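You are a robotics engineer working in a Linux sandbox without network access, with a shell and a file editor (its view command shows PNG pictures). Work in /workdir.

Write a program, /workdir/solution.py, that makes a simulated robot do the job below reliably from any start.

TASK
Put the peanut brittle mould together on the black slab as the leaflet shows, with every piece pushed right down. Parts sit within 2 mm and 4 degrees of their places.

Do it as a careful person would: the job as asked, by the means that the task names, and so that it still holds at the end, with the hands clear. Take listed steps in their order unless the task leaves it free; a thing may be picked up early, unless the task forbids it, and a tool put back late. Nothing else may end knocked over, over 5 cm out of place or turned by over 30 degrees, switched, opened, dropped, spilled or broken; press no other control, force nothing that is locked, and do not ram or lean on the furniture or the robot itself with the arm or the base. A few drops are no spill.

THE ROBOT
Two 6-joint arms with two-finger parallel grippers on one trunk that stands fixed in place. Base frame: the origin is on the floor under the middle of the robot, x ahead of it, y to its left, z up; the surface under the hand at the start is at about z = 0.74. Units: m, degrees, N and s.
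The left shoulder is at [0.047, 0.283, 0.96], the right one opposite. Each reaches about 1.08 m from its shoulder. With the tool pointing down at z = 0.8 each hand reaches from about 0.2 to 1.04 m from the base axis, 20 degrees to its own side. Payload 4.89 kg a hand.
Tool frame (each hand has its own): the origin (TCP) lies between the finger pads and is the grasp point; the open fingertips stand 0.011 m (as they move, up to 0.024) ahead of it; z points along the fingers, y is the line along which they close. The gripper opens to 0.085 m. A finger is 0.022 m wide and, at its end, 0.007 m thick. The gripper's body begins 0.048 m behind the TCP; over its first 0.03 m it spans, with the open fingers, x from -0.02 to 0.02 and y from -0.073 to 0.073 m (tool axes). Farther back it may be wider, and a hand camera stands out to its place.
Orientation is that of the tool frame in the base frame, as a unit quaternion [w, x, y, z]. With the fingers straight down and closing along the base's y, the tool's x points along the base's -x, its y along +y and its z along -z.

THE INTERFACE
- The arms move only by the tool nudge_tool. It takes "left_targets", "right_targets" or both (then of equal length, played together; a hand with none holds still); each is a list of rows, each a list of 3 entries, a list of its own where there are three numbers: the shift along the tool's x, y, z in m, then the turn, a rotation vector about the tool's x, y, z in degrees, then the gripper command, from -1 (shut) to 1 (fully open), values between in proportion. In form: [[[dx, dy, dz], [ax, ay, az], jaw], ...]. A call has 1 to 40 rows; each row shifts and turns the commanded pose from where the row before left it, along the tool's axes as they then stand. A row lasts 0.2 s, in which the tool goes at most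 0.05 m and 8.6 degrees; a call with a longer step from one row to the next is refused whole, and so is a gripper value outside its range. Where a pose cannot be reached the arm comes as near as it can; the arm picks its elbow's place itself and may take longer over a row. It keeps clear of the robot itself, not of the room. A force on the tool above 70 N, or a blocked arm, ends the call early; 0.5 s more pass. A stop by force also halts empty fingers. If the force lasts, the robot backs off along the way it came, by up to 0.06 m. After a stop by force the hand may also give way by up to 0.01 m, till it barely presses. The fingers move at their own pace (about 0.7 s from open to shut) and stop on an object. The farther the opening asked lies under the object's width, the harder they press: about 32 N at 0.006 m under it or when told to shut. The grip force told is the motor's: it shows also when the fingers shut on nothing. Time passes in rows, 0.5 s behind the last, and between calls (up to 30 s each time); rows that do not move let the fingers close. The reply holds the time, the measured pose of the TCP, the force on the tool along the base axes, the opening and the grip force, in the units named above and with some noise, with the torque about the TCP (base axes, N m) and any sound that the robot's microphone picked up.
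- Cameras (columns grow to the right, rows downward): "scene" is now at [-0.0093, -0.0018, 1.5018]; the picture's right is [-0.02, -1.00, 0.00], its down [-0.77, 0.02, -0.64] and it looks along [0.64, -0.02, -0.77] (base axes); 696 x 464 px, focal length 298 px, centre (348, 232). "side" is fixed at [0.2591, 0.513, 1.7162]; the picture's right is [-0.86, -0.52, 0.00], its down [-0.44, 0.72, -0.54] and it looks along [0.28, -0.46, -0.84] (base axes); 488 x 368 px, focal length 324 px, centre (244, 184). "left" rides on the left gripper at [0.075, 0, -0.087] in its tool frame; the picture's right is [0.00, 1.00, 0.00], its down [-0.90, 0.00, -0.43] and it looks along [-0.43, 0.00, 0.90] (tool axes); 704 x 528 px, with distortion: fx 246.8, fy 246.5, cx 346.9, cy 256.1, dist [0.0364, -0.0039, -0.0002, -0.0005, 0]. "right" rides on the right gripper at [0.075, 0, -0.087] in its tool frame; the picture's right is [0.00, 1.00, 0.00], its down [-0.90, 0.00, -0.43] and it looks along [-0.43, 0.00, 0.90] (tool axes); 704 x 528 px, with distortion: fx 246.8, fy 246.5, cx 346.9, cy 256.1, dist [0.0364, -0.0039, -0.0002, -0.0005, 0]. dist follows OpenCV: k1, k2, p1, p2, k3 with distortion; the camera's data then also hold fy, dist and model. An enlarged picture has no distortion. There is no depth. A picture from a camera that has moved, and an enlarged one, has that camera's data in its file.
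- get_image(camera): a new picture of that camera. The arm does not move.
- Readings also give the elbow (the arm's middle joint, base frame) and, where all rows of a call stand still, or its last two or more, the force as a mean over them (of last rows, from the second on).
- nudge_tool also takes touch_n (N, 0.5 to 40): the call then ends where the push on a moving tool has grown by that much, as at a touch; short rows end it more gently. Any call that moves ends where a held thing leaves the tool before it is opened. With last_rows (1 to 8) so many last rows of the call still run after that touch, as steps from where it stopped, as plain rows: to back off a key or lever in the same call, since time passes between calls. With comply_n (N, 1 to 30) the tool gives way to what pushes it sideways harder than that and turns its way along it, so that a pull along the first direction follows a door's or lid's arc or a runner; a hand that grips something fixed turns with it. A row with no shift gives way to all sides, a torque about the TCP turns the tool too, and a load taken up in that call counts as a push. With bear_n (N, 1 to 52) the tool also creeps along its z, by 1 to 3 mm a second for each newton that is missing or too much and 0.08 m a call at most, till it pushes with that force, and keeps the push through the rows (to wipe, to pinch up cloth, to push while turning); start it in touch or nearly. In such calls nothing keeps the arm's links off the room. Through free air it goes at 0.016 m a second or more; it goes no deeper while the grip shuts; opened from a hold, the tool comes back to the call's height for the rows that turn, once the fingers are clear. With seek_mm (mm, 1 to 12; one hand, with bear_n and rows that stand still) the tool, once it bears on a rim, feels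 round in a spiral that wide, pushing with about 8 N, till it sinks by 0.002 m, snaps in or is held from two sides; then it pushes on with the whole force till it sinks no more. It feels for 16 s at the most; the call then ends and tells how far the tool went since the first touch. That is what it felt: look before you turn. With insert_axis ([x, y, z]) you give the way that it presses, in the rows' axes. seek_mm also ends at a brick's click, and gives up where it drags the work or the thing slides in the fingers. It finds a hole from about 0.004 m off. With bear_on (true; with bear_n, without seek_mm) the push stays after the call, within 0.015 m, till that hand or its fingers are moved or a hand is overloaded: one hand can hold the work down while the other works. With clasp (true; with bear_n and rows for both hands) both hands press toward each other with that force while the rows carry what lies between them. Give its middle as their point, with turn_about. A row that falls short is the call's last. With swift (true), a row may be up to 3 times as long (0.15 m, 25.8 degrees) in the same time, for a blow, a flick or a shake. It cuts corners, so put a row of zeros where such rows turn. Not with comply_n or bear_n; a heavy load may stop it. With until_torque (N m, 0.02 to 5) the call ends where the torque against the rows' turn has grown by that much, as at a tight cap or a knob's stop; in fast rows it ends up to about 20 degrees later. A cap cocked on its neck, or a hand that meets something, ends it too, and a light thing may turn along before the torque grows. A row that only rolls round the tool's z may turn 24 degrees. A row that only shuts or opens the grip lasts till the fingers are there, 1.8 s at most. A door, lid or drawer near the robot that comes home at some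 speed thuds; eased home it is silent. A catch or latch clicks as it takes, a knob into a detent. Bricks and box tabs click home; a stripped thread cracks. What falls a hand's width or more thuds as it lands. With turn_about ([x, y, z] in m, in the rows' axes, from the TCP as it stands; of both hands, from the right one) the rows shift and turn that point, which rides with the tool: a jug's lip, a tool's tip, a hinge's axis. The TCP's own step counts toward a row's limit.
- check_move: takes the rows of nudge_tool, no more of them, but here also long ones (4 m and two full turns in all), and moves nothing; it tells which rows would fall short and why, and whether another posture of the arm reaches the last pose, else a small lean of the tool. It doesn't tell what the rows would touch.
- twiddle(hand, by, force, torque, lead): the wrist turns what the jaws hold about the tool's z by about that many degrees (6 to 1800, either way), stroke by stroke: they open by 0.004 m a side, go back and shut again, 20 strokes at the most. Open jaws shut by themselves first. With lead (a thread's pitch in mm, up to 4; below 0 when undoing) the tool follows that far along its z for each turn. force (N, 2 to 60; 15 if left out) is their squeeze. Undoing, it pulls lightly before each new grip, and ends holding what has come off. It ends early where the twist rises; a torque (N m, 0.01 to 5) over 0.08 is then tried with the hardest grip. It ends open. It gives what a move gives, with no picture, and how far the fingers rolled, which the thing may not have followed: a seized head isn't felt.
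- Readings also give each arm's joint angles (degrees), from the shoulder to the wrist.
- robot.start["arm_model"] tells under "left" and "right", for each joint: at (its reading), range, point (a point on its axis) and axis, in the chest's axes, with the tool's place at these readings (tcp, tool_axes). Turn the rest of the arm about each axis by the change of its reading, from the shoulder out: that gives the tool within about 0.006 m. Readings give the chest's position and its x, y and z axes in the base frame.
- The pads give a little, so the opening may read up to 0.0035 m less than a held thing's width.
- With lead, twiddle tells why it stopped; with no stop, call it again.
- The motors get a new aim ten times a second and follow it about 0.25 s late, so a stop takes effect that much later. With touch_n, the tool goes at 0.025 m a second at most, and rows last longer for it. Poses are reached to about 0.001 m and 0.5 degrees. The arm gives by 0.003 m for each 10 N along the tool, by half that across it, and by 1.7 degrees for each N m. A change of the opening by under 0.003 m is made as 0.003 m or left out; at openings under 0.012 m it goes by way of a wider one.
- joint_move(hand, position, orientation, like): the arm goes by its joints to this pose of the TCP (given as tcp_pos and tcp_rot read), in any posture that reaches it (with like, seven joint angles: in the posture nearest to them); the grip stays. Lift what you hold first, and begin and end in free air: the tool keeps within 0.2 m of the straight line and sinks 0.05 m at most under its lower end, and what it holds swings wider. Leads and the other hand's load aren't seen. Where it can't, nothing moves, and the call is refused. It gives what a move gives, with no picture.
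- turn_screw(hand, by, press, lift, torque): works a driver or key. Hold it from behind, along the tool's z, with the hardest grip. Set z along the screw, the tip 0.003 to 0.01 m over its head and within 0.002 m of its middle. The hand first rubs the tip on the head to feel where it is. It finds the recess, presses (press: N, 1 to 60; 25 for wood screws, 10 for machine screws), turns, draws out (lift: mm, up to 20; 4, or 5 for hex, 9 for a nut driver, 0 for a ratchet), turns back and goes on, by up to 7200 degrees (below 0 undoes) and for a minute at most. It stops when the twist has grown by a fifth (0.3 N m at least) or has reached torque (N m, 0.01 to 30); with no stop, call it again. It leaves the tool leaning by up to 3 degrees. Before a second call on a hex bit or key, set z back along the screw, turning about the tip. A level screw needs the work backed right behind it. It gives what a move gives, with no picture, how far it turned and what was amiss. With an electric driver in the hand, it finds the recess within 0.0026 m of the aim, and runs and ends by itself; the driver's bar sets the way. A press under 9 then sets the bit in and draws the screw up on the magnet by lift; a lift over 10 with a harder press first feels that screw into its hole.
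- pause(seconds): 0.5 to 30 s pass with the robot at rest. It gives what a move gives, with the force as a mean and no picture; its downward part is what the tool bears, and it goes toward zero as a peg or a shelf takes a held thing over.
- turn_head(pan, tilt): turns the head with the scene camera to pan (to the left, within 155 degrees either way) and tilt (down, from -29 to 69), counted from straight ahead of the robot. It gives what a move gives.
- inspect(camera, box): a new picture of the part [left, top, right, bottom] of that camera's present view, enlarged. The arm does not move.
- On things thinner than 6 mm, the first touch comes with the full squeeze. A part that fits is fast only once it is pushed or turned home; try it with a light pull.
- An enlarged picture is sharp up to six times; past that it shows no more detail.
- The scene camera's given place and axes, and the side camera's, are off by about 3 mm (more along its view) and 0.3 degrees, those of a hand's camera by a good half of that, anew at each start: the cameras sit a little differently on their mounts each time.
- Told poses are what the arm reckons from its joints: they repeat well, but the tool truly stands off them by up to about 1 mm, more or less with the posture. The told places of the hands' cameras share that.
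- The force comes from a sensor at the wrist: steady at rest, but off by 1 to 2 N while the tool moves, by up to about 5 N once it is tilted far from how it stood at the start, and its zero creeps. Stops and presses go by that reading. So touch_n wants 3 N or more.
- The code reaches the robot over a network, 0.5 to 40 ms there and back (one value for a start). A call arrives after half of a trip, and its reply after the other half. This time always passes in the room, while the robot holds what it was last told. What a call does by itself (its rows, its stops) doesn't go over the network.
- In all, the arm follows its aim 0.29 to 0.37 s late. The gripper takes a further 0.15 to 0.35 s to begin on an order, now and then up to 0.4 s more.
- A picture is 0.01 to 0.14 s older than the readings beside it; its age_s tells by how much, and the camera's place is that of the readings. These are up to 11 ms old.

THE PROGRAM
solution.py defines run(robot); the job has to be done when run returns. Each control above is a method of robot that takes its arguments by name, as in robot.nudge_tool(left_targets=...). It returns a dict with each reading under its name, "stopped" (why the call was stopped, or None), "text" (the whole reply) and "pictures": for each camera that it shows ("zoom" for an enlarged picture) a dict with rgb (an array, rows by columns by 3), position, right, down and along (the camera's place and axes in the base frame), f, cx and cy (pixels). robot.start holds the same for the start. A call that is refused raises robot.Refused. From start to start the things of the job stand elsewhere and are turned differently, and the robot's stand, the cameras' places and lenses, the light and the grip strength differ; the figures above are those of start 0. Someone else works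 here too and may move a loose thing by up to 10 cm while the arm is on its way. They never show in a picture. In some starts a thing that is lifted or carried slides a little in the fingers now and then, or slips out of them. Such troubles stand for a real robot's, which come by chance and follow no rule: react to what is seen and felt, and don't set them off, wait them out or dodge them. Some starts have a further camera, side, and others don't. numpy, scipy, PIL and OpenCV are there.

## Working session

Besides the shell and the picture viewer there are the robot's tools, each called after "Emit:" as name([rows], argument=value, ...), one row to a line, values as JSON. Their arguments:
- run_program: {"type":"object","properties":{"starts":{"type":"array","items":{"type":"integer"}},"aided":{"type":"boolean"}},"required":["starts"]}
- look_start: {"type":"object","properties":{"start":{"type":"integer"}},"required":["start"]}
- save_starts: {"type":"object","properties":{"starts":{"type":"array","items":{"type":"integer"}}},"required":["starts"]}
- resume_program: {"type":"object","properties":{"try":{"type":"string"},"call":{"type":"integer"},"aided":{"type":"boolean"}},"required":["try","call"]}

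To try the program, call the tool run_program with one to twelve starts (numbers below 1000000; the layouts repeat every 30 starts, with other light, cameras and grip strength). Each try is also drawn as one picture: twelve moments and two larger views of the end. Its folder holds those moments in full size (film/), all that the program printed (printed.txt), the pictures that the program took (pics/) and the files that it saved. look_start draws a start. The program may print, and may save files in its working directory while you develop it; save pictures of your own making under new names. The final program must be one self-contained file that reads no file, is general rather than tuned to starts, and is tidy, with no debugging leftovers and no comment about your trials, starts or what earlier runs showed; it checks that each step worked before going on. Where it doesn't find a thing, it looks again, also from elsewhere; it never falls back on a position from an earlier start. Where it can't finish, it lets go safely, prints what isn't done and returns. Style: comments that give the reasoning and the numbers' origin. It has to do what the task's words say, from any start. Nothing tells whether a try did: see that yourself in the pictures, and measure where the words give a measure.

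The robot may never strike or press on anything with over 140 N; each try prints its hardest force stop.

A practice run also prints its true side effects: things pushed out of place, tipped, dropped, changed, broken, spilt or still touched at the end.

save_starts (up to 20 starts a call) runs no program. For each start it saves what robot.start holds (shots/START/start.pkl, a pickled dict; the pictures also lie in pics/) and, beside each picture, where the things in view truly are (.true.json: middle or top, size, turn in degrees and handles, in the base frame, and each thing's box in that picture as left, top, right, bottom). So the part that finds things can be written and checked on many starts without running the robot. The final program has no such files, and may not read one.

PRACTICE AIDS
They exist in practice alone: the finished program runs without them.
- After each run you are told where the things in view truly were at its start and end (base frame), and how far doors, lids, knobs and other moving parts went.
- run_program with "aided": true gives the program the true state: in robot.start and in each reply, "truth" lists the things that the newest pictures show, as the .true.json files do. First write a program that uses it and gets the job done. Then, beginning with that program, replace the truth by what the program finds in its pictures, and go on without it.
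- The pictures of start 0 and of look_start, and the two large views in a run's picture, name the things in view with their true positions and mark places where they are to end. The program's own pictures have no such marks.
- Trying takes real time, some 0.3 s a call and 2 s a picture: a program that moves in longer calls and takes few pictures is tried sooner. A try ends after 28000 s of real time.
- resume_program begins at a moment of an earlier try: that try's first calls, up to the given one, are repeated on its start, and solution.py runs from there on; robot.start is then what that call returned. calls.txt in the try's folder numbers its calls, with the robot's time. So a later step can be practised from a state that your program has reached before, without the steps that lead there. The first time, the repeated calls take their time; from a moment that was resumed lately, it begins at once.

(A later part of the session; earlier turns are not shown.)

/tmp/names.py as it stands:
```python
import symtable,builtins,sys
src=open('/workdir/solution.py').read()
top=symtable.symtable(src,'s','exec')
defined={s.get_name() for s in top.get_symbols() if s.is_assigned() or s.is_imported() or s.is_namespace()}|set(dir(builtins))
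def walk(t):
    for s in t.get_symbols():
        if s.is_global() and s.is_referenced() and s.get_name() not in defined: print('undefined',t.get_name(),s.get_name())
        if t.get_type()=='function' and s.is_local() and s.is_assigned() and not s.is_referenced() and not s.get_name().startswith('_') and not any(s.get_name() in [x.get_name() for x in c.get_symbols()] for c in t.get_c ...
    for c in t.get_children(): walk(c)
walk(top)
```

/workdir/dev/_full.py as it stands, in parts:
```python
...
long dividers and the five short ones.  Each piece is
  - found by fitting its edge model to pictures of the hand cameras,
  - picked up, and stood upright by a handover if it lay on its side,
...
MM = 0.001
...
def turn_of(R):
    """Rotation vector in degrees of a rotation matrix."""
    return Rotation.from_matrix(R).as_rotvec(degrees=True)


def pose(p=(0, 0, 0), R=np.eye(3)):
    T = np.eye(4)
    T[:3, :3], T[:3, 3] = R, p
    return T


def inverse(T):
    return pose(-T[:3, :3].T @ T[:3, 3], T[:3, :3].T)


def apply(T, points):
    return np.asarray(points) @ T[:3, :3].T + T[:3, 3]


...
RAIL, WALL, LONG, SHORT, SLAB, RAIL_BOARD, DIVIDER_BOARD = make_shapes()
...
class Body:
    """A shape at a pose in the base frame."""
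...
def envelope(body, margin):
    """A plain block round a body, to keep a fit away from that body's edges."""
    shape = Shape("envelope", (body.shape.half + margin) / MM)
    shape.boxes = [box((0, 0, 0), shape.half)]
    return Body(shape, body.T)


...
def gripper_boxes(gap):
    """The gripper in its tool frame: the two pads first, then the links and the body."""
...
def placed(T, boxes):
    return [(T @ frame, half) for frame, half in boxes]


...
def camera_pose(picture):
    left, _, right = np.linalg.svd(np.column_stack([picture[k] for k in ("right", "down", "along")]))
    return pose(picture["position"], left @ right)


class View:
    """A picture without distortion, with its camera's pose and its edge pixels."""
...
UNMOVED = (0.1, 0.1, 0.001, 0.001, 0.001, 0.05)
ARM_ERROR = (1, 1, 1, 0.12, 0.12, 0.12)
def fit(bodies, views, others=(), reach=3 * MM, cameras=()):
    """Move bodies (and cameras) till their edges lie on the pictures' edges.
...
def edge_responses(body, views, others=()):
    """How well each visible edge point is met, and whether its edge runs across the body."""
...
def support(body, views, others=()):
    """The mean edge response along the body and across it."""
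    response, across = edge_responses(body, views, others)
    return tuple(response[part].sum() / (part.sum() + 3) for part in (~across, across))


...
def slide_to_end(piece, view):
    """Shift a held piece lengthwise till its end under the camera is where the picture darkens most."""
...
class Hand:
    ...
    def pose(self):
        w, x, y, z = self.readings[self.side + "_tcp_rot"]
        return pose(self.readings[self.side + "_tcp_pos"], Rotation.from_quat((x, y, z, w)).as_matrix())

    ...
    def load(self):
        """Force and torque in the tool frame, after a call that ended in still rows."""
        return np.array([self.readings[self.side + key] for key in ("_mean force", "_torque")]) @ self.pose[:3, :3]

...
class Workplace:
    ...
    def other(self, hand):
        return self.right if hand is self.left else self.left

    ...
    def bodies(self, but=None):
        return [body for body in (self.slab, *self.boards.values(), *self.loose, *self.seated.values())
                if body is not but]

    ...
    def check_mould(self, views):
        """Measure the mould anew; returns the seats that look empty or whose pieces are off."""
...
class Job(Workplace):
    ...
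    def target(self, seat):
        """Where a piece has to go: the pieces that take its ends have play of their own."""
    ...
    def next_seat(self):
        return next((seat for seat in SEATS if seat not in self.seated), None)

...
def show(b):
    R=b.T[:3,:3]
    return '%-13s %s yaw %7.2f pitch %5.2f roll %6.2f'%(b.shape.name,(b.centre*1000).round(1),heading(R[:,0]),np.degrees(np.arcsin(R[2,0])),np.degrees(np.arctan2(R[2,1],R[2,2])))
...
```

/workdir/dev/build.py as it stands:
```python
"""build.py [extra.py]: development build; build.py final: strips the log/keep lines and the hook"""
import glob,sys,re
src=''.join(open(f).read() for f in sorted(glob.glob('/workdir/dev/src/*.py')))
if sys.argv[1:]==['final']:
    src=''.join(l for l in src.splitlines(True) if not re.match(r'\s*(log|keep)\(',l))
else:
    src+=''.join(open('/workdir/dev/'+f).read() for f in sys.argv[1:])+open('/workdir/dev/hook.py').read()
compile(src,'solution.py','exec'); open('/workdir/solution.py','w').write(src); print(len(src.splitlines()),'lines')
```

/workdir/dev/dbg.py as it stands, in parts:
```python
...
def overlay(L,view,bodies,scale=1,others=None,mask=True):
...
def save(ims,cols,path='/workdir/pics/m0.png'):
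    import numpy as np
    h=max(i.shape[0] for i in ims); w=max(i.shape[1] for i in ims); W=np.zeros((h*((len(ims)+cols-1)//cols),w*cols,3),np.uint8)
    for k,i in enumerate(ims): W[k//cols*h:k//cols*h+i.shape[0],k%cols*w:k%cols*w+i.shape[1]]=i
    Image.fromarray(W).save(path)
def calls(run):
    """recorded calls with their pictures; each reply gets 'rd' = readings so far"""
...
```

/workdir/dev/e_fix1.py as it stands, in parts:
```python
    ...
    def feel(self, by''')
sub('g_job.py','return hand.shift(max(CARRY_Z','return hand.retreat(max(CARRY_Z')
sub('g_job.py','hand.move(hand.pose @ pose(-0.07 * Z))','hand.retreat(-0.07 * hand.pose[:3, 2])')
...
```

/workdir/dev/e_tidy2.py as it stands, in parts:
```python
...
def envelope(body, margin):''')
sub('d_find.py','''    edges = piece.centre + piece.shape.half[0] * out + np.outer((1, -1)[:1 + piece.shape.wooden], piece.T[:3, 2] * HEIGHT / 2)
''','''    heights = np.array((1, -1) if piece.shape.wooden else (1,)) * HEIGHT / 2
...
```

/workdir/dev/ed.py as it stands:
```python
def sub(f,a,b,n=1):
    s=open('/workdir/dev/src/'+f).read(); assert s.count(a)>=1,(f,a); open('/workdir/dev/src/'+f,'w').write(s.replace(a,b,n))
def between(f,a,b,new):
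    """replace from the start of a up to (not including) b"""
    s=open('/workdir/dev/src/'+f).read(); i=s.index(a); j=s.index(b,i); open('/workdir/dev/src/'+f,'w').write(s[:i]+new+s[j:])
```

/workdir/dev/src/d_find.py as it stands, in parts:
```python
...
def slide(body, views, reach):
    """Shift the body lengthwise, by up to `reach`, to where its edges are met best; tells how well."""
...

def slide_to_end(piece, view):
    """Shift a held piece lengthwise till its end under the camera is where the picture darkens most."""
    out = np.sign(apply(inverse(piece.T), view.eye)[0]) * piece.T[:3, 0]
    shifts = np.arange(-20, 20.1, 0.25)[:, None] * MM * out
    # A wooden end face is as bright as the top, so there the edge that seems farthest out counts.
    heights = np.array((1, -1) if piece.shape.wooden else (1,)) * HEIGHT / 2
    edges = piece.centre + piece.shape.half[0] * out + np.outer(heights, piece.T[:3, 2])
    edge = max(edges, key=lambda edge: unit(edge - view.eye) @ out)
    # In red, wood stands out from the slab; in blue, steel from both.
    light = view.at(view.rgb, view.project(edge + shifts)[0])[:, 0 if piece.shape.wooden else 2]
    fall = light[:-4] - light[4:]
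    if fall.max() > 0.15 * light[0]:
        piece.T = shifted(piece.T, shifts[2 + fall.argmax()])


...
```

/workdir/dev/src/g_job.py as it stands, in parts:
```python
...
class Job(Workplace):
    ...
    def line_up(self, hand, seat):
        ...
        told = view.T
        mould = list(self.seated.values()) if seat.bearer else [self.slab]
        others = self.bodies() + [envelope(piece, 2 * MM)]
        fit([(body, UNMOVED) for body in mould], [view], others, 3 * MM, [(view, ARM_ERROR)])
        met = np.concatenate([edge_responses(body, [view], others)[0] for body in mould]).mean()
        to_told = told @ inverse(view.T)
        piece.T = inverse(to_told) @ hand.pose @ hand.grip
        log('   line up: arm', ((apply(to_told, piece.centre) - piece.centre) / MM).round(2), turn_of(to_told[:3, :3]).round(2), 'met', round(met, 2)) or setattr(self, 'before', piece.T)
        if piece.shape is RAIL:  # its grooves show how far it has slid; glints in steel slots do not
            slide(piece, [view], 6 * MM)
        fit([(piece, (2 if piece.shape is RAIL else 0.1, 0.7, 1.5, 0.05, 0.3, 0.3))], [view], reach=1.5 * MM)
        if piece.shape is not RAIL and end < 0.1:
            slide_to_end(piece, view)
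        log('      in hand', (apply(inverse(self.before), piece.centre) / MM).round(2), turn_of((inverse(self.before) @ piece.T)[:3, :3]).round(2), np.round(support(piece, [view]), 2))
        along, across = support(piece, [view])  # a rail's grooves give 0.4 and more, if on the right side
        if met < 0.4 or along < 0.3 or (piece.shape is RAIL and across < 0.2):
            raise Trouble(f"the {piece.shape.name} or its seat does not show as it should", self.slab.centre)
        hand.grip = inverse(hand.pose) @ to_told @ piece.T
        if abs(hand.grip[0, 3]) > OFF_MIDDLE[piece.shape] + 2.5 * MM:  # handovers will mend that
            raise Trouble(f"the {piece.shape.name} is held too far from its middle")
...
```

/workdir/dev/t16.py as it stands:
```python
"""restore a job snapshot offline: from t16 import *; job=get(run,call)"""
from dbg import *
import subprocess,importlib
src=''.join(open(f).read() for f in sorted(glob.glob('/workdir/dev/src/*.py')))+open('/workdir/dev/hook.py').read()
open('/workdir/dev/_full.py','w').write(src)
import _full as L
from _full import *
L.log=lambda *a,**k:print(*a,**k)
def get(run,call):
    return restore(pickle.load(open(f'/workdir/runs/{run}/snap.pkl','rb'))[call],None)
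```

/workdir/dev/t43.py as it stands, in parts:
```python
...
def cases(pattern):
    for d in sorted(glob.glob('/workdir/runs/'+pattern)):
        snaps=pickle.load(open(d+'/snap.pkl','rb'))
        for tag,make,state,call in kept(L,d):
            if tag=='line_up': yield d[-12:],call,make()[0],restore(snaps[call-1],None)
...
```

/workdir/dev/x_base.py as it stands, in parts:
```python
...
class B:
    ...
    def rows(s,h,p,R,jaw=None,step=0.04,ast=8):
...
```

```bash
cd /workdir/dev; cat > t44.py <<'EOF'
"""replay check_mould and line-up of 065_start119 with the state of the aided run"""
from t16 import *
def view_of(n,hand,hid=()):
    f='/workdir/runs/065_start119/pics/%d_zoom'%n; j=json.load(open(f+'.json'))
    p={**j,'rgb':np.array(Image.open(f+'.png').convert('RGB'))}
    T=camera_pose(p)@inverse(MOUNT)
    return View(p,hand.correction,list(hid)+placed(T,gripper_boxes(0.003 if n in(266,300) else 0)),hand.cast),T
job=get('066_start119',350); hand=job.left
c=calls('/workdir/runs/066_start119'); p=next(iter(c[351][2]['pictures'].values()))
MOUNT=inverse(hand.pose)@camera_pose(p); print('aided: hand',hand.pose[:3,3],'cam',p['position'],'grip',hand.grip[:3,3])
print('slab',show(job.slab)); piece=hand.held; seat=job.next_seat()
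v,_=view_of(289,hand,job.leaflet); print(job.check_mould([v]),show(job.slab))
for b in job.seated.values(): print(show(b))
view,T=view_of(300,hand,job.leaflet); print('hand',T[:3,3]); target=job.target(seat); print('target',target[:3,3])
told=view.T; mould=list(job.seated.values()); piece.T=T@hand.grip@pose(3*MM*Z)
others=job.bodies()+[envelope(piece,2*MM)]
fit([(b,UNMOVED) for b in mould],[view],others,3*MM,[(view,ARM_ERROR)])
print('met',np.concatenate([edge_responses(b,[view],others)[0] for b in mould]).mean())
to_told=told@inverse(view.T); print('arm',(apply(to_told,piece.centre)-piece.centre)/MM,'goal',apply(to_told,target[:3,3]))
piece.T=inverse(to_told)@piece.T; b=piece.T
fit([(piece,(0.1,0.7,1.5,0.05,0.3,0.3))],[view],reach=1.5*MM); print(apply(inverse(b),piece.centre)/MM)
slide_to_end(piece,view); print(apply(inverse(b),piece.centre)/MM,support(piece,[view]))
grip=inverse(T)@to_told@piece.T; down=to_told@target@inverse(grip); print('down',down[:3,3],'beside',(down@pose(seat.beside))[:3,3],'(really 0.6383 -0.0277)')
save([overlay(L,view,mould+[piece])],1,'/tmp/o119.png')
EOF
python3 t44.py
```

```text
aided: hand [ 0.6521 -0.0235  0.8364] cam [ 0.6514 -0.0987  0.9226] grip [-2.62974045e-02  1.14518854e-18  1.85976521e-02]
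slab slab          [671.8  -9.1 749. ] yaw  -90.04 pitch  0.00 roll  -0.00
mould [0.83 0.85] r(0.7 0.0|0.67) r(0.7 0.0|0.77) e(0.3 0.0|0.61) e(0.7 0.0|0.57) l(1.0 0.0|0.54)Traceback (most recent call last):
  File "/workdir/dev/t44.py", line 12, in <module>
    v,_=view_of(289,hand,job.leaflet); print(job.check_mould([v]),show(job.slab))
                                             ~~~~~~~~~~~~~~~^^^^^
  File "/workdir/dev/_full.py", line 2085, in _check
    out=_cm(s,views); T=s.robot.calls[-1][2].get('truth')
                        ^^^^^^^^^^^^^
AttributeError: 'NoneType' object has no attribute 'calls'
```

```bash
cd /workdir/dev; sed -i 's/job.check_mould(\[v\])/L._cm(job,[v])/' t44.py; python3 t44.py
```

```text
aided: hand [ 0.6521 -0.0235  0.8364] cam [ 0.6514 -0.0987  0.9226] grip [-2.62974045e-02  1.14518854e-18  1.85976521e-02]
slab slab          [671.8  -9.1 749. ] yaw  -90.04 pitch  0.00 roll  -0.00
mould [0.83 0.85] r(0.7 0.0|0.67) r(0.7 0.0|0.77) e(0.3 0.0|0.61) e(0.7 0.0|0.57) l(1.0 0.0|0.54)
[] slab          [670.8  -8.8 749. ] yaw  -90.04 pitch  0.00 roll  -0.00
rail          [744.4  -8.4 772. ] yaw   89.93 pitch  0.00 roll  -0.00
rail          [597.2  -8.6 772. ] yaw  -90.00 pitch -0.00 roll   0.00
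end wall      [670.9  99.9 772. ] yaw    0.12 pitch  0.00 roll   0.00
end wall      [ 670.9 -116.6  772. ] yaw   -0.04 pitch -0.00 roll  -0.00
long divider  [692.6  -8.4 772. ] yaw  -89.93 pitch  0.00 roll  -0.00
hand [ 0.65030156 -0.02318386  0.83668765]
target [ 0.64989804 -0.00837097  0.77199803]
met 0.6431451310253641
arm [-2.89019491  0.32372461 -1.03693153] goal [ 0.64693627 -0.00803371  0.77095862]
[-0.00898139 -1.07279714  0.85970126]
[-3.50895986 -1.06113099  0.85587189] (np.float64(0.8356645881924747), np.float64(0.19674440886694822))
down [ 0.64815316 -0.03785632  0.78565597] beside [ 0.64117943 -0.04388684  0.7856595 ] (really 0.6383 -0.0277)
```

View /tmp/o119.png

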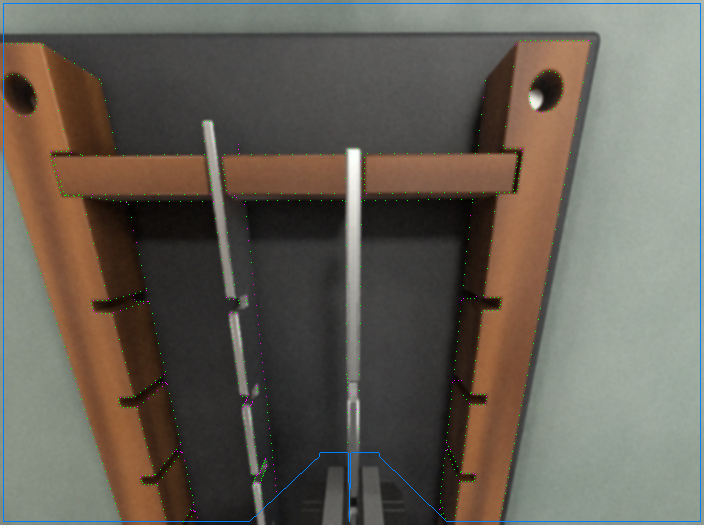

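```bash
cd /workdir/dev; grep -hE "^\[35[0-9]\]|camera" ../runs/066_start119/log.txt | cut -c1-140; cat >> t44.py <<'EOF'
print('aided landing',c[354][2]['left_tcp_pos'])
base=inverse(to_told)@T@hand.grip
for dy in (-1,-.5,0,.5,1):
  for dz in (-1,0,1):
    piece.T=base@pose(np.array([0,dy,dz])*MM)
    fit([(piece,(0.1,0.7,1.5,0.05,0.3,0.3))],[view],reach=1.5*MM); slide_to_end(piece,view)
    print(dy,dz,(apply(inverse(base),piece.centre)/MM).round(1),turn_of((inverse(base)@piece.T)[:3,:3]).round(2),np.round(support(piece,[view]),2))
EOF
python3 t44.py | tail -16; grep -h "in hand" ../runs/06[46]_*/log.txt | sed 's/.*in hand//; s/[][]/ /g' | python3 -c "
import sys,numpy as np
a=np.array([[float(x) for x in l.split()] for l in sys.stdin]); np.set_printoptions(suppress=True); print(len(a)); print(np.percentile(a,[0,1,5,50,95,99,100],axis=0).round(2))"
```

```text
[1] camera left [ 0.8  0.1 -3. ] [0.87 0.79]
[2] camera right [ 1.8 -0.1  2.6] [0.86 0.78]
[351]    line up: arm [-2.82  0.41 -0.97] [0.15 0.12 0.04] met 0.66
[351]       in hand [-2.26 -0.96  1.31] [ 0.   -0.09 -0.23] [0.77 0.18]
[354]    landed [  5.9   7.  -30.7] [-0.28  0.01  0.18] true [28, 56] 
[358]    enter [-0.2  0.1  3.3] [-0.2  0.  -0.5] -0.9 true [25, 53] 
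aided landing [0.642, -0.0435, 0.8189]
-1 -1 [-2.7 -1.2 -0.5] [ 0.   -0.03 -0.12] [0.72 0.26]
-1 0 [-3.  -1.2  0.5] [ 0.   -0.02 -0.11] [0.75 0.19]
-1 1 [-3.2 -1.2  1.4] [ 0.   -0.02 -0.11] [0.78 0.17]
-0.5 -1 [-2.7 -1.1 -0.5] [ 0.   -0.03 -0.17] [0.72 0.27]
-0.5 0 [-3.  -1.1  0.4] [ 0.   -0.02 -0.17] [0.75 0.19]
-0.5 1 [-3.2 -1.1  1.4] [ 0.   -0.02 -0.17] [0.77 0.17]
0 -1 [-2.7 -1.  -0.5] [ 0.   -0.03 -0.23] [0.72 0.27]
0 0 [-3.  -1.   0.4] [ 0.   -0.02 -0.23] [0.75 0.22]
0 1 [-3.2 -1.   1.4] [ 0.   -0.02 -0.24] [0.77 0.18]
0.5 -1 [13.7  2.  -1.1] [ 0.01  0.01 -0.04] [0.4  0.51]
0.5 0 [13.2  2.  -0. ] [ 0.01  0.01 -0.05] [0.41 0.54]
0.5 1 [13.  2.  1.] [ 0.01  0.01 -0.05] [0.41 0.59]
1 -1 [13.7  2.1 -1.1] [ 0.01  0.01 -0.09] [0.41 0.5 ]
1 0 [13.2  2.1 -0.1] [ 0.01  0.01 -0.1 ] [0.42 0.52]
1 1 [13.   2.1  1. ] [ 0.01  0.01 -0.11] [0.41 0.58]
220
[[-2.26 -1.18 -5.33 -0.01 -0.23 -0.27  0.55  0.15]
 [-2.   -1.04 -2.79 -0.01 -0.16 -0.23  0.56  0.16]
 [-1.49 -0.86 -1.19 -0.   -0.1  -0.17  0.62  0.2 ]
 [-0.24 -0.02  0.3  -0.    0.    0.01  0.76  0.57]
 [ 1.01  0.76  1.    0.    0.12  0.16  0.83  0.72]
 [ 2.22  1.03  1.28  0.    0.19  0.2   0.85  0.76]
 [ 3.    1.31  1.36  0.    0.25  0.22  0.85  0.77]]
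```

```bash
cd /workdir/dev; cp -r src src_bak_ctx15; python3 - <<'EOF'
from ed import *
sub('g_job.py' if not __import__('os').path.exists('src/src') else 'g_job.py', """        if piece.shape is RAIL:  # its grooves show how far it has slid; glints in steel slots do not
            slide(piece, [view], 6 * MM)
        fit([(piece, (2 if piece.shape is RAIL else 0.1, 0.7, 1.5, 0.05, 0.3, 0.3))], [view], reach=1.5 * MM)
""", """        if piece.shape is RAIL:  # its grooves show how far it has slid; glints in steel slots do not
            slide(piece, [view], 6 * MM)
        fit_held(piece, view)
""")
sub('d_find.py', '''def slide_to_end(piece, view):
''', '''def fit_held(piece, view):
    """Fit a piece in the fingers, from their middle and from either side of it.

    A divider is 3 mm thick, so from 1.5 mm off one of its edges would be taken for the other.
    That meets only half of the model's edges, far more of a loss than the middle's head start.
    """
    def measured(aside):
        body = Body(piece.shape, piece.T @ pose(aside * MM * Y))
        fit([(body, (2 if piece.shape is RAIL else 0.1, 0.7, 1.5, 0.05, 0.3, 0.3))], [view], reach=1.5 * MM)
        return support(body, [view])[0] + 0.1 * (aside == 0), body.T

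    _, piece.T = max(map(measured, (0, -1.3, 1.3)), key=lambda result: result[0])


def slide_to_end(piece, view):
''')
EOF
diff -r src src_bak_ctx15 | grep -c '^[<>]'; cat > t45.py <<'EOF'
"""the held piece's fit from guesses that are off to the side: old against new"""
from t43 import *
def one(piece,view): fit([(piece,(2 if piece.shape is RAIL else 0.1,0.7,1.5,0.05,0.3,0.3))],[view],reach=1.5*MM)
res=[]
for name,call,view,job in cases(sys.argv[1]):
    hand=next(h for h in job.hands if h.held); piece=hand.held; seat=job.next_seat()
    if seat.shape is not piece.shape: continue
    base=hand.pose@hand.grip
    piece.T=base
    if piece.shape is RAIL: slide(piece,[view],6*MM); base=piece.T
    one(piece,view); ref=piece.T; y0=apply(inverse(base),piece.centre)[1]
    piece.T=base; fit_held(piece,view); row=[name,call,piece.shape.name,abs(apply(inverse(ref),piece.centre)[1])/MM]
    for d in (-2.2,-1.7,1.7,2.2):
        for f in (one,fit_held):
            piece.T=base@pose((y0+d*MM)*Y); f(piece,view); row.append(abs(apply(inverse(ref),piece.centre)[1])/MM)
    res.append(row)
for sh in ('rail','end wall','long divider','short divider'):
    a=np.array([r[3:] for r in res if r[2]==sh]); print(sh,len(a),'changed as run',(a[:,0]>.05).sum(),'wrong old',(a[:,1::2]>.7).sum(0),'wrong new',(a[:,2::2]>.7).sum(0))
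for r in res:
    if r[3]>.05: print(r[:4])
EOF
export OMP_NUM_THREADS=1 OPENBLAS_NUM_THREADS=1; timeout 560 python3 t45.py '06[46]_*'; cat >> t44.py <<'EOF'
for dy in (-1,0,.5,1,1.5):
    piece.T=base@pose(np.array([0,dy,0])*MM); fit_held(piece,view); slide_to_end(piece,view); print('new',dy,(apply(inverse(base),piece.centre)/MM).round(1))
EOF
python3 t44.py | grep new; cd ..; awk -F'[][]' '$2>=345 && $2<=366' runs/066_start220/log.txt | cut -c1-150;  awk -F'[][]' '$2>=314 && $2<=335' runs/066_start214/log.txt | cut -c1-150
```

```text
16
rail 40 changed as run 0 wrong old [4 0 0 0] wrong new [0 0 0 0]
end wall 40 changed as run 0 wrong old [0 0 0 0] wrong new [0 0 0 0]
long divider 40 changed as run 0 wrong old [35 10 19 40] wrong new [3 5 2 5]
short divider 100 changed as run 0 wrong old [98 60 14 79] wrong new [25 15  9 21]
new -1 [-3.  -1.2  0.5]
new 0 [-3.  -1.   0.4]
new 0.5 [-3.  -1.1  0.5]
new 1 [-3.  -1.1  0.4]
new 1.5 [13.2  2.1 -0.1]
[347] mould [0.83 0.86] r(0.9 0.0|0.69) r(0.4 0.0|0.81) e(0.1 0.0|0.59) e(0.8 0.0|0.59) l(0.9 0.0|0.64) l(0.7 0.0|0.73) s(1.1 0.0|0.66)
[347]    TRUE [0.598, 0.093] r0(-1 0 0 t0) r1(-1 -0 0 t0) e2(-1 -0 0 t2) e3(-1 1 0 t2) l4(-0 0 0 t0) l5(-1 0 0 t0) s6(-1 -0 0 t1)
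[347] choose right short divider [ 573.1 -143.8  764.1] yaw   -0.16 pitch -0.29 roll  14.42 cost 2.9 hold [ 0.  0. 19.] [ 0.  0. -1.] 0.019 False
[349]    measure [349] short divider [ 573.1 -143.1  764. ] yaw   -0.20 pitch -0.34 roll  14.33 moved [-0.   0.7 -0.3] [0.88 0.22 0.95]
[351]    measure [351] short divider [ 573.4 -143.   764. ] yaw   -0.16 pitch -0.34 roll  14.36 moved [ 0.2  0.1 -0. ] [0.87 0.6  0.95]
[354]    shut 0.0057 [-0.0004  0.      0.0187]
[354] TROUBLE the fingers did not get the short divider
[363] board divider board [ 572.5 -225.2  745. ] yaw  -90.46 pitch -0.00 roll  -0.00 [0.74 0.77]
[363]    found short divider [ 573.3 -144.7  764.4] yaw  179.56 pitch -0.15 roll  -2.39 6.5
[363] choose right short divider [ 573.  -182.9  765.1] yaw   -0.44 pitch -0.02 roll   0.15 cost 3.2 hold [ 0.  0. 19.] [ 0.  0. -1.] 0.019 False
[365]    measure [365] short divider [ 573.2 -182.6  764.2] yaw   -0.51 pitch -0.51 roll   0.15 moved [ 0.2  0.3 -0.9] [0.88 0.27 0.95]
[317]    found short divider [ 576.1 -181.6  759.9] yaw -169.94 pitch -0.38 roll  90.49 7.5
[317] mould [0.8  0.59] r(0.4 0.0|0.61) r(0.7 0.0|0.72) e(0.4 0.0|0.63) e(1.0 0.0|0.52) l(0.6 0.0|0.51) l(0.6 0.0|0.60)
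[317]    TRUE [0.597, -0.035] r0(-0 0 0 t0) r1(-1 -0 0 t180) e2(-1 0 0 t0) e3(-1 1 0 t2) l4(-0 -0 1 t0) l5(-1 1 0 t0) s10(77 -19 -13 t90)
[317] choose right short divider [ 576.1 -181.6  759.9] yaw -169.94 pitch -0.38 roll  90.49 cost 21.3 hold [22. 28. -0.] [-0.34 -0.94  0.01] 0.038 Tru
[319]    measure [319] short divider [ 576.2 -181.6  759.8] yaw -169.94 pitch -0.05 roll  90.41 moved [-0.1 -0.1  0. ] [0.83 0.64 0.94]
[321]    measure [321] short divider [ 576.4 -181.5  759.7] yaw -169.95 pitch -0.09 roll  90.38 moved [-0.2 -0.1 -0. ] [0.82 0.67 0.93]
[323]    touched, short by -4.9
[324]       STOP t 722.2 stopped in row 1 (right hand): the held thing left the tool; the commanded pose is now the measured one
[325]    shut 0.0 [-0.0103  0.      0.0323]
[325] TROUBLE the fingers did not get the short divider
[334] board divider board [ 575.8 -340.3  745. ] yaw  -89.24 pitch -0.00 roll   0.00 [0.72 0.33]
[334]    gone short divider [ 573.9 -341.8  763.3] yaw    0.69 pitch -0.05 roll  -7.17 0.0
[334]    gone short divider [ 579.1 -261.5  755.3] yaw    0.76 pitch  0.05 roll   3.04 0.0
[334]    found short divider [ 575.8 -336.9  763.8] yaw -179.32 pitch  0.22 roll   3.12 6.9
[334]    found short divider [ 577.9 -194.4  757.7] yaw -174.29 pitch -2.03 roll  75.75 6.9
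[334]    found short divider [ 575.4 -259.   764.3] yaw -179.17 pitch -0.11 roll  -0.36 6.6
[334]    found short divider [ 576.2 -375.9  763.8] yaw -179.28 pitch  0.02 roll   3.00 6.0
[334] choose nothing ['short divider [ 577.9 -194.4  757.7] yaw -174.29 pitch -2.03 roll  75.75']
[334] drag right short divider [ 577.9 -194.4  757.7] yaw -174.29 pitch -2.03 roll  75.75 [ 578. -194.  787.] [-119.  -12.    0.]
```

```bash
cd /workdir/dev; cat > t46.py <<'EOF'
from t43 import *
def one(piece,view): fit([(piece,(2 if piece.shape is RAIL else 0.1,0.7,1.5,0.05,0.3,0.3))],[view],reach=1.5*MM)
res=[]; D=np.arange(-4,4.01,0.25)
for name,call,view,job in cases(sys.argv[1]):
    hand=next(h for h in job.hands if h.held); piece=hand.held; seat=job.next_seat()
    if seat.shape is not piece.shape: continue
    piece.T=hand.pose@hand.grip
    if piece.shape is RAIL: slide(piece,[view],6*MM)
    base=piece.T; one(piece,view); ref=piece.T; y0=apply(inverse(base),piece.centre)[1]; rows=[]
    for d in D:
        piece.T=base@pose((y0+d*MM)*Y); one(piece,view); rows.append((apply(inverse(ref),piece.centre)[1]/MM,support(piece,[view])[0]))
    res.append((name,call,piece.shape.name,y0/MM,np.array(rows)))
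pickle.dump(res,open('/tmp/t46.pkl','wb'))
EOF
export OMP_NUM_THREADS=1 OPENBLAS_NUM_THREADS=1; timeout 570 python3 t46.py '06[46]_*'; cat > /tmp/r46.py <<'EOF'
import pickle,numpy as np
R=pickle.load(open('/tmp/t46.pkl','rb')); D=np.arange(-4,4.01,0.25)
for sh in ('rail','end wall','long divider','short divider'):
    m=[(r[4][16,1]-max([s for y,s in r[4] if abs(y)>.7]+[0])) for r in R if r[2]==sh]
    print(sh,'margin',np.percentile(m,[0,5,25,50]).round(2),'in hand',np.percentile([r[3] for r in R if r[2]==sh],[0,50,100]).round(2))
for step in (5,6,8):
  for bonus in (0.1,0.05,0.02,0):
    out=[]
    for k in (0,3,5,6,7,8):
        bad=0
        for r in R:
            if 'divider' not in r[2]: continue
            for sg in (1,-1):
                i=16+sg*k; c=[(r[4][j,1]+bonus*(j==i),r[4][j,0]) for j in (i,i-step,i+step)]
                bad+=abs(max(c)[1])>.7
        out.append(int(bad))
    print(step/4,bonus,out)
print('old',[sum(int(abs(r[4][16+sg*k,0])>.7) for r in R if 'divider' in r[2] for sg in(1,-1)) for k in (0,3,5,6,7,8)])
EOF
python3 /tmp/r46.py
```

```text
rail margin [0.06 0.49 0.54 0.57] in hand [-1.18  0.1   1.31]
end wall margin [0.64 0.68 0.74 0.75] in hand [-0.58 -0.    0.59]
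long divider margin [-0.01  0.01  0.1   0.14] in hand [-1.11 -0.28  1.07]
short divider margin [-0.11 -0.06  0.07  0.15] in hand [-0.61 -0.    0.86]
1.25 0.1 [0, 6, 8, 16, 32, 48]
1.25 0.05 [2, 11, 12, 12, 22, 28]
1.25 0.02 [2, 11, 12, 12, 18, 24]
1.25 0 [4, 14, 15, 13, 16, 22]
1.5 0.1 [0, 7, 8, 16, 31, 44]
1.5 0.05 [6, 12, 7, 12, 22, 27]
1.5 0.02 [6, 12, 8, 11, 18, 23]
1.5 0 [8, 16, 7, 10, 16, 21]
2.0 0.1 [0, 6, 9, 17, 30, 42]
2.0 0.05 [12, 7, 9, 14, 23, 25]
2.0 0.02 [14, 6, 11, 12, 18, 21]
2.0 0 [20, 8, 9, 11, 14, 16]
old [0, 6, 9, 39, 118, 206]
```

```bash
cd /workdir/dev; cat >> /tmp/r46.py <<'EOF'
print('edge swaps only (>1.8 mm)')
for step in (0,5,6):
  for bonus in (0.1,0.05,0.0):
    print(step/4,bonus,[sum(int(abs(max((r[4][j,1]+bonus*(j==16+sg*k),r[4][j,0]) for j in (16+sg*k,16+sg*k-step,16+sg*k+step))[1])>1.8) for r in R if 'divider' in r[2] for sg in (1,-1)) for k in (0,3,5,6,7,8)])
for r in sorted([r for r in R if 'divider' in r[2]],key=lambda r:r[4][16,1]-max([s for y,s in r[4] if abs(y)>.7]+[0]))[:12]:
    print(r[0],r[1],r[2][:5],round(r[3],2),sorted({(round(float(y)*2)/2,round(float(s),2)) for y,s in r[4][4:29:3]}))
EOF
python3 /tmp/r46.py | sed -n '/edge swaps/,$p' | cut -c1-200
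```

```text
edge swaps only (>1.8 mm)
0.0 0.1 [0, 0, 1, 23, 92, 180]
0.0 0.05 [0, 0, 1, 23, 92, 180]
0.0 0.0 [0, 0, 1, 23, 92, 180]
1.25 0.1 [0, 0, 0, 2, 12, 26]
1.25 0.05 [0, 0, 0, 1, 6, 8]
1.25 0.0 [0, 1, 6, 6, 6, 6]
1.5 0.1 [0, 0, 0, 2, 11, 22]
1.5 0.05 [0, 0, 0, 1, 6, 8]
1.5 0.0 [0, 3, 5, 6, 6, 6]
/064_start82 419 short -0.37 [(-3.0, 0.61), (-2.0, 0.38), (0.0, 0.58), (0.0, 0.59), (1.0, 0.67), (1.0, 0.69), (3.5, 0.35)]
/064_start82 302 short -0.5 [(-3.0, 0.59), (0.0, 0.57), (0.0, 0.58), (1.0, 0.67), (4.0, 0.38)]
/064_start88 311 short -0.2 [(-3.0, 0.59), (0.0, 0.57), (0.0, 0.58), (1.0, 0.67), (3.0, 0.38)]
/064_start82 389 short -0.28 [(-3.0, 0.6), (0.0, 0.59), (1.0, 0.67), (1.5, 0.67), (4.5, 0.35)]
/064_start88 343 short -0.61 [(-3.0, 0.6), (-3.0, 0.61), (0.0, 0.61), (0.0, 0.63), (0.0, 0.64), (1.0, 0.69), (3.0, 0.36)]
/064_start82 328 short -0.49 [(-3.0, 0.62), (0.0, 0.6), (1.0, 0.65), (4.5, 0.37)]
/064_start88 431 short -0.15 [(-3.0, 0.58), (-3.0, 0.59), (0.0, 0.59), (0.0, 0.6), (0.0, 0.61), (1.0, 0.63), (3.0, 0.37)]
/064_start88 373 short -0.25 [(-3.0, 0.57), (-2.0, 0.36), (0.0, 0.59), (0.0, 0.6), (0.0, 0.61), (0.0, 0.64), (1.0, 0.62), (3.0, 0.34)]
064_start153 473 short -0.26 [(-3.0, 0.54), (-1.0, 0.67), (-0.5, 0.7), (0.0, 0.66), (0.0, 0.67), (0.0, 0.69), (3.0, 0.56), (3.0, 0.57)]
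066_start203 405 short -0.05 [(-3.0, 0.46), (-1.0, 0.61), (-1.0, 0.62), (0.0, 0.6), (0.5, 0.59), (3.0, 0.52), (3.5, 0.53)]
064_start132 300 long  1.07 [(-3.0, 0.51), (-2.5, 0.5), (0.0, 0.71), (0.0, 0.74), (0.5, 0.73), (0.5, 0.75), (3.5, 0.63), (3.5, 0.64)]
064_start153 367 short -0.37 [(-3.0, 0.59), (0.0, 0.57), (0.0, 0.58), (0.0, 0.63), (0.0, 0.69), (1.0, 0.53), (4.0, 0.37)]
```

```bash
cd /workdir/dev; python3 - <<'EOF'
from ed import *
sub('d_find.py', """    A divider is 3 mm thick, so from 1.5 mm off one of its edges would be taken for the other.
    That meets only half of the model's edges, far more of a loss than the middle's head start.
""", """    A divider is 3 mm thick, so from 1.5 mm off one of its edges would be taken for the other.
    The middle gets a head start, since the foot of a side face may pass for an edge of the top.
""")
EOF
cd ..; python3 dev/build.py final; cp solution.py dev/final_068.py; diff dev/final_064.py solution.py; python3 /tmp/names.py | grep -i undefined; awk 'length>116' solution.py | wc -l
```

```text
1995 lines
666a667,680
> def fit_held(piece, view):
>     """Fit a piece in the fingers, from their middle and from either side of it.
> 
>     A divider is 3 mm thick, so from 1.5 mm off one of its edges would be taken for the other.
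>     The middle gets a head start, since the foot of a side face may pass for an edge of the top.
>     """
>     def measured(aside):
>         body = Body(piece.shape, piece.T @ pose(aside * MM * Y))
>         fit([(body, (2 if piece.shape is RAIL else 0.1, 0.7, 1.5, 0.05, 0.3, 0.3))], [view], reach=1.5 * MM)
>         return support(body, [view])[0] + 0.1 * (aside == 0), body.T
> 
>     _, piece.T = max(map(measured, (0, -1.3, 1.3)), key=lambda result: result[0])
> 
> 
1665c1679
<         fit([(piece, (2 if piece.shape is RAIL else 0.1, 0.7, 1.5, 0.05, 0.3, 0.3))], [view], reach=1.5 * MM)
---
>         fit_held(piece, view)
0
```

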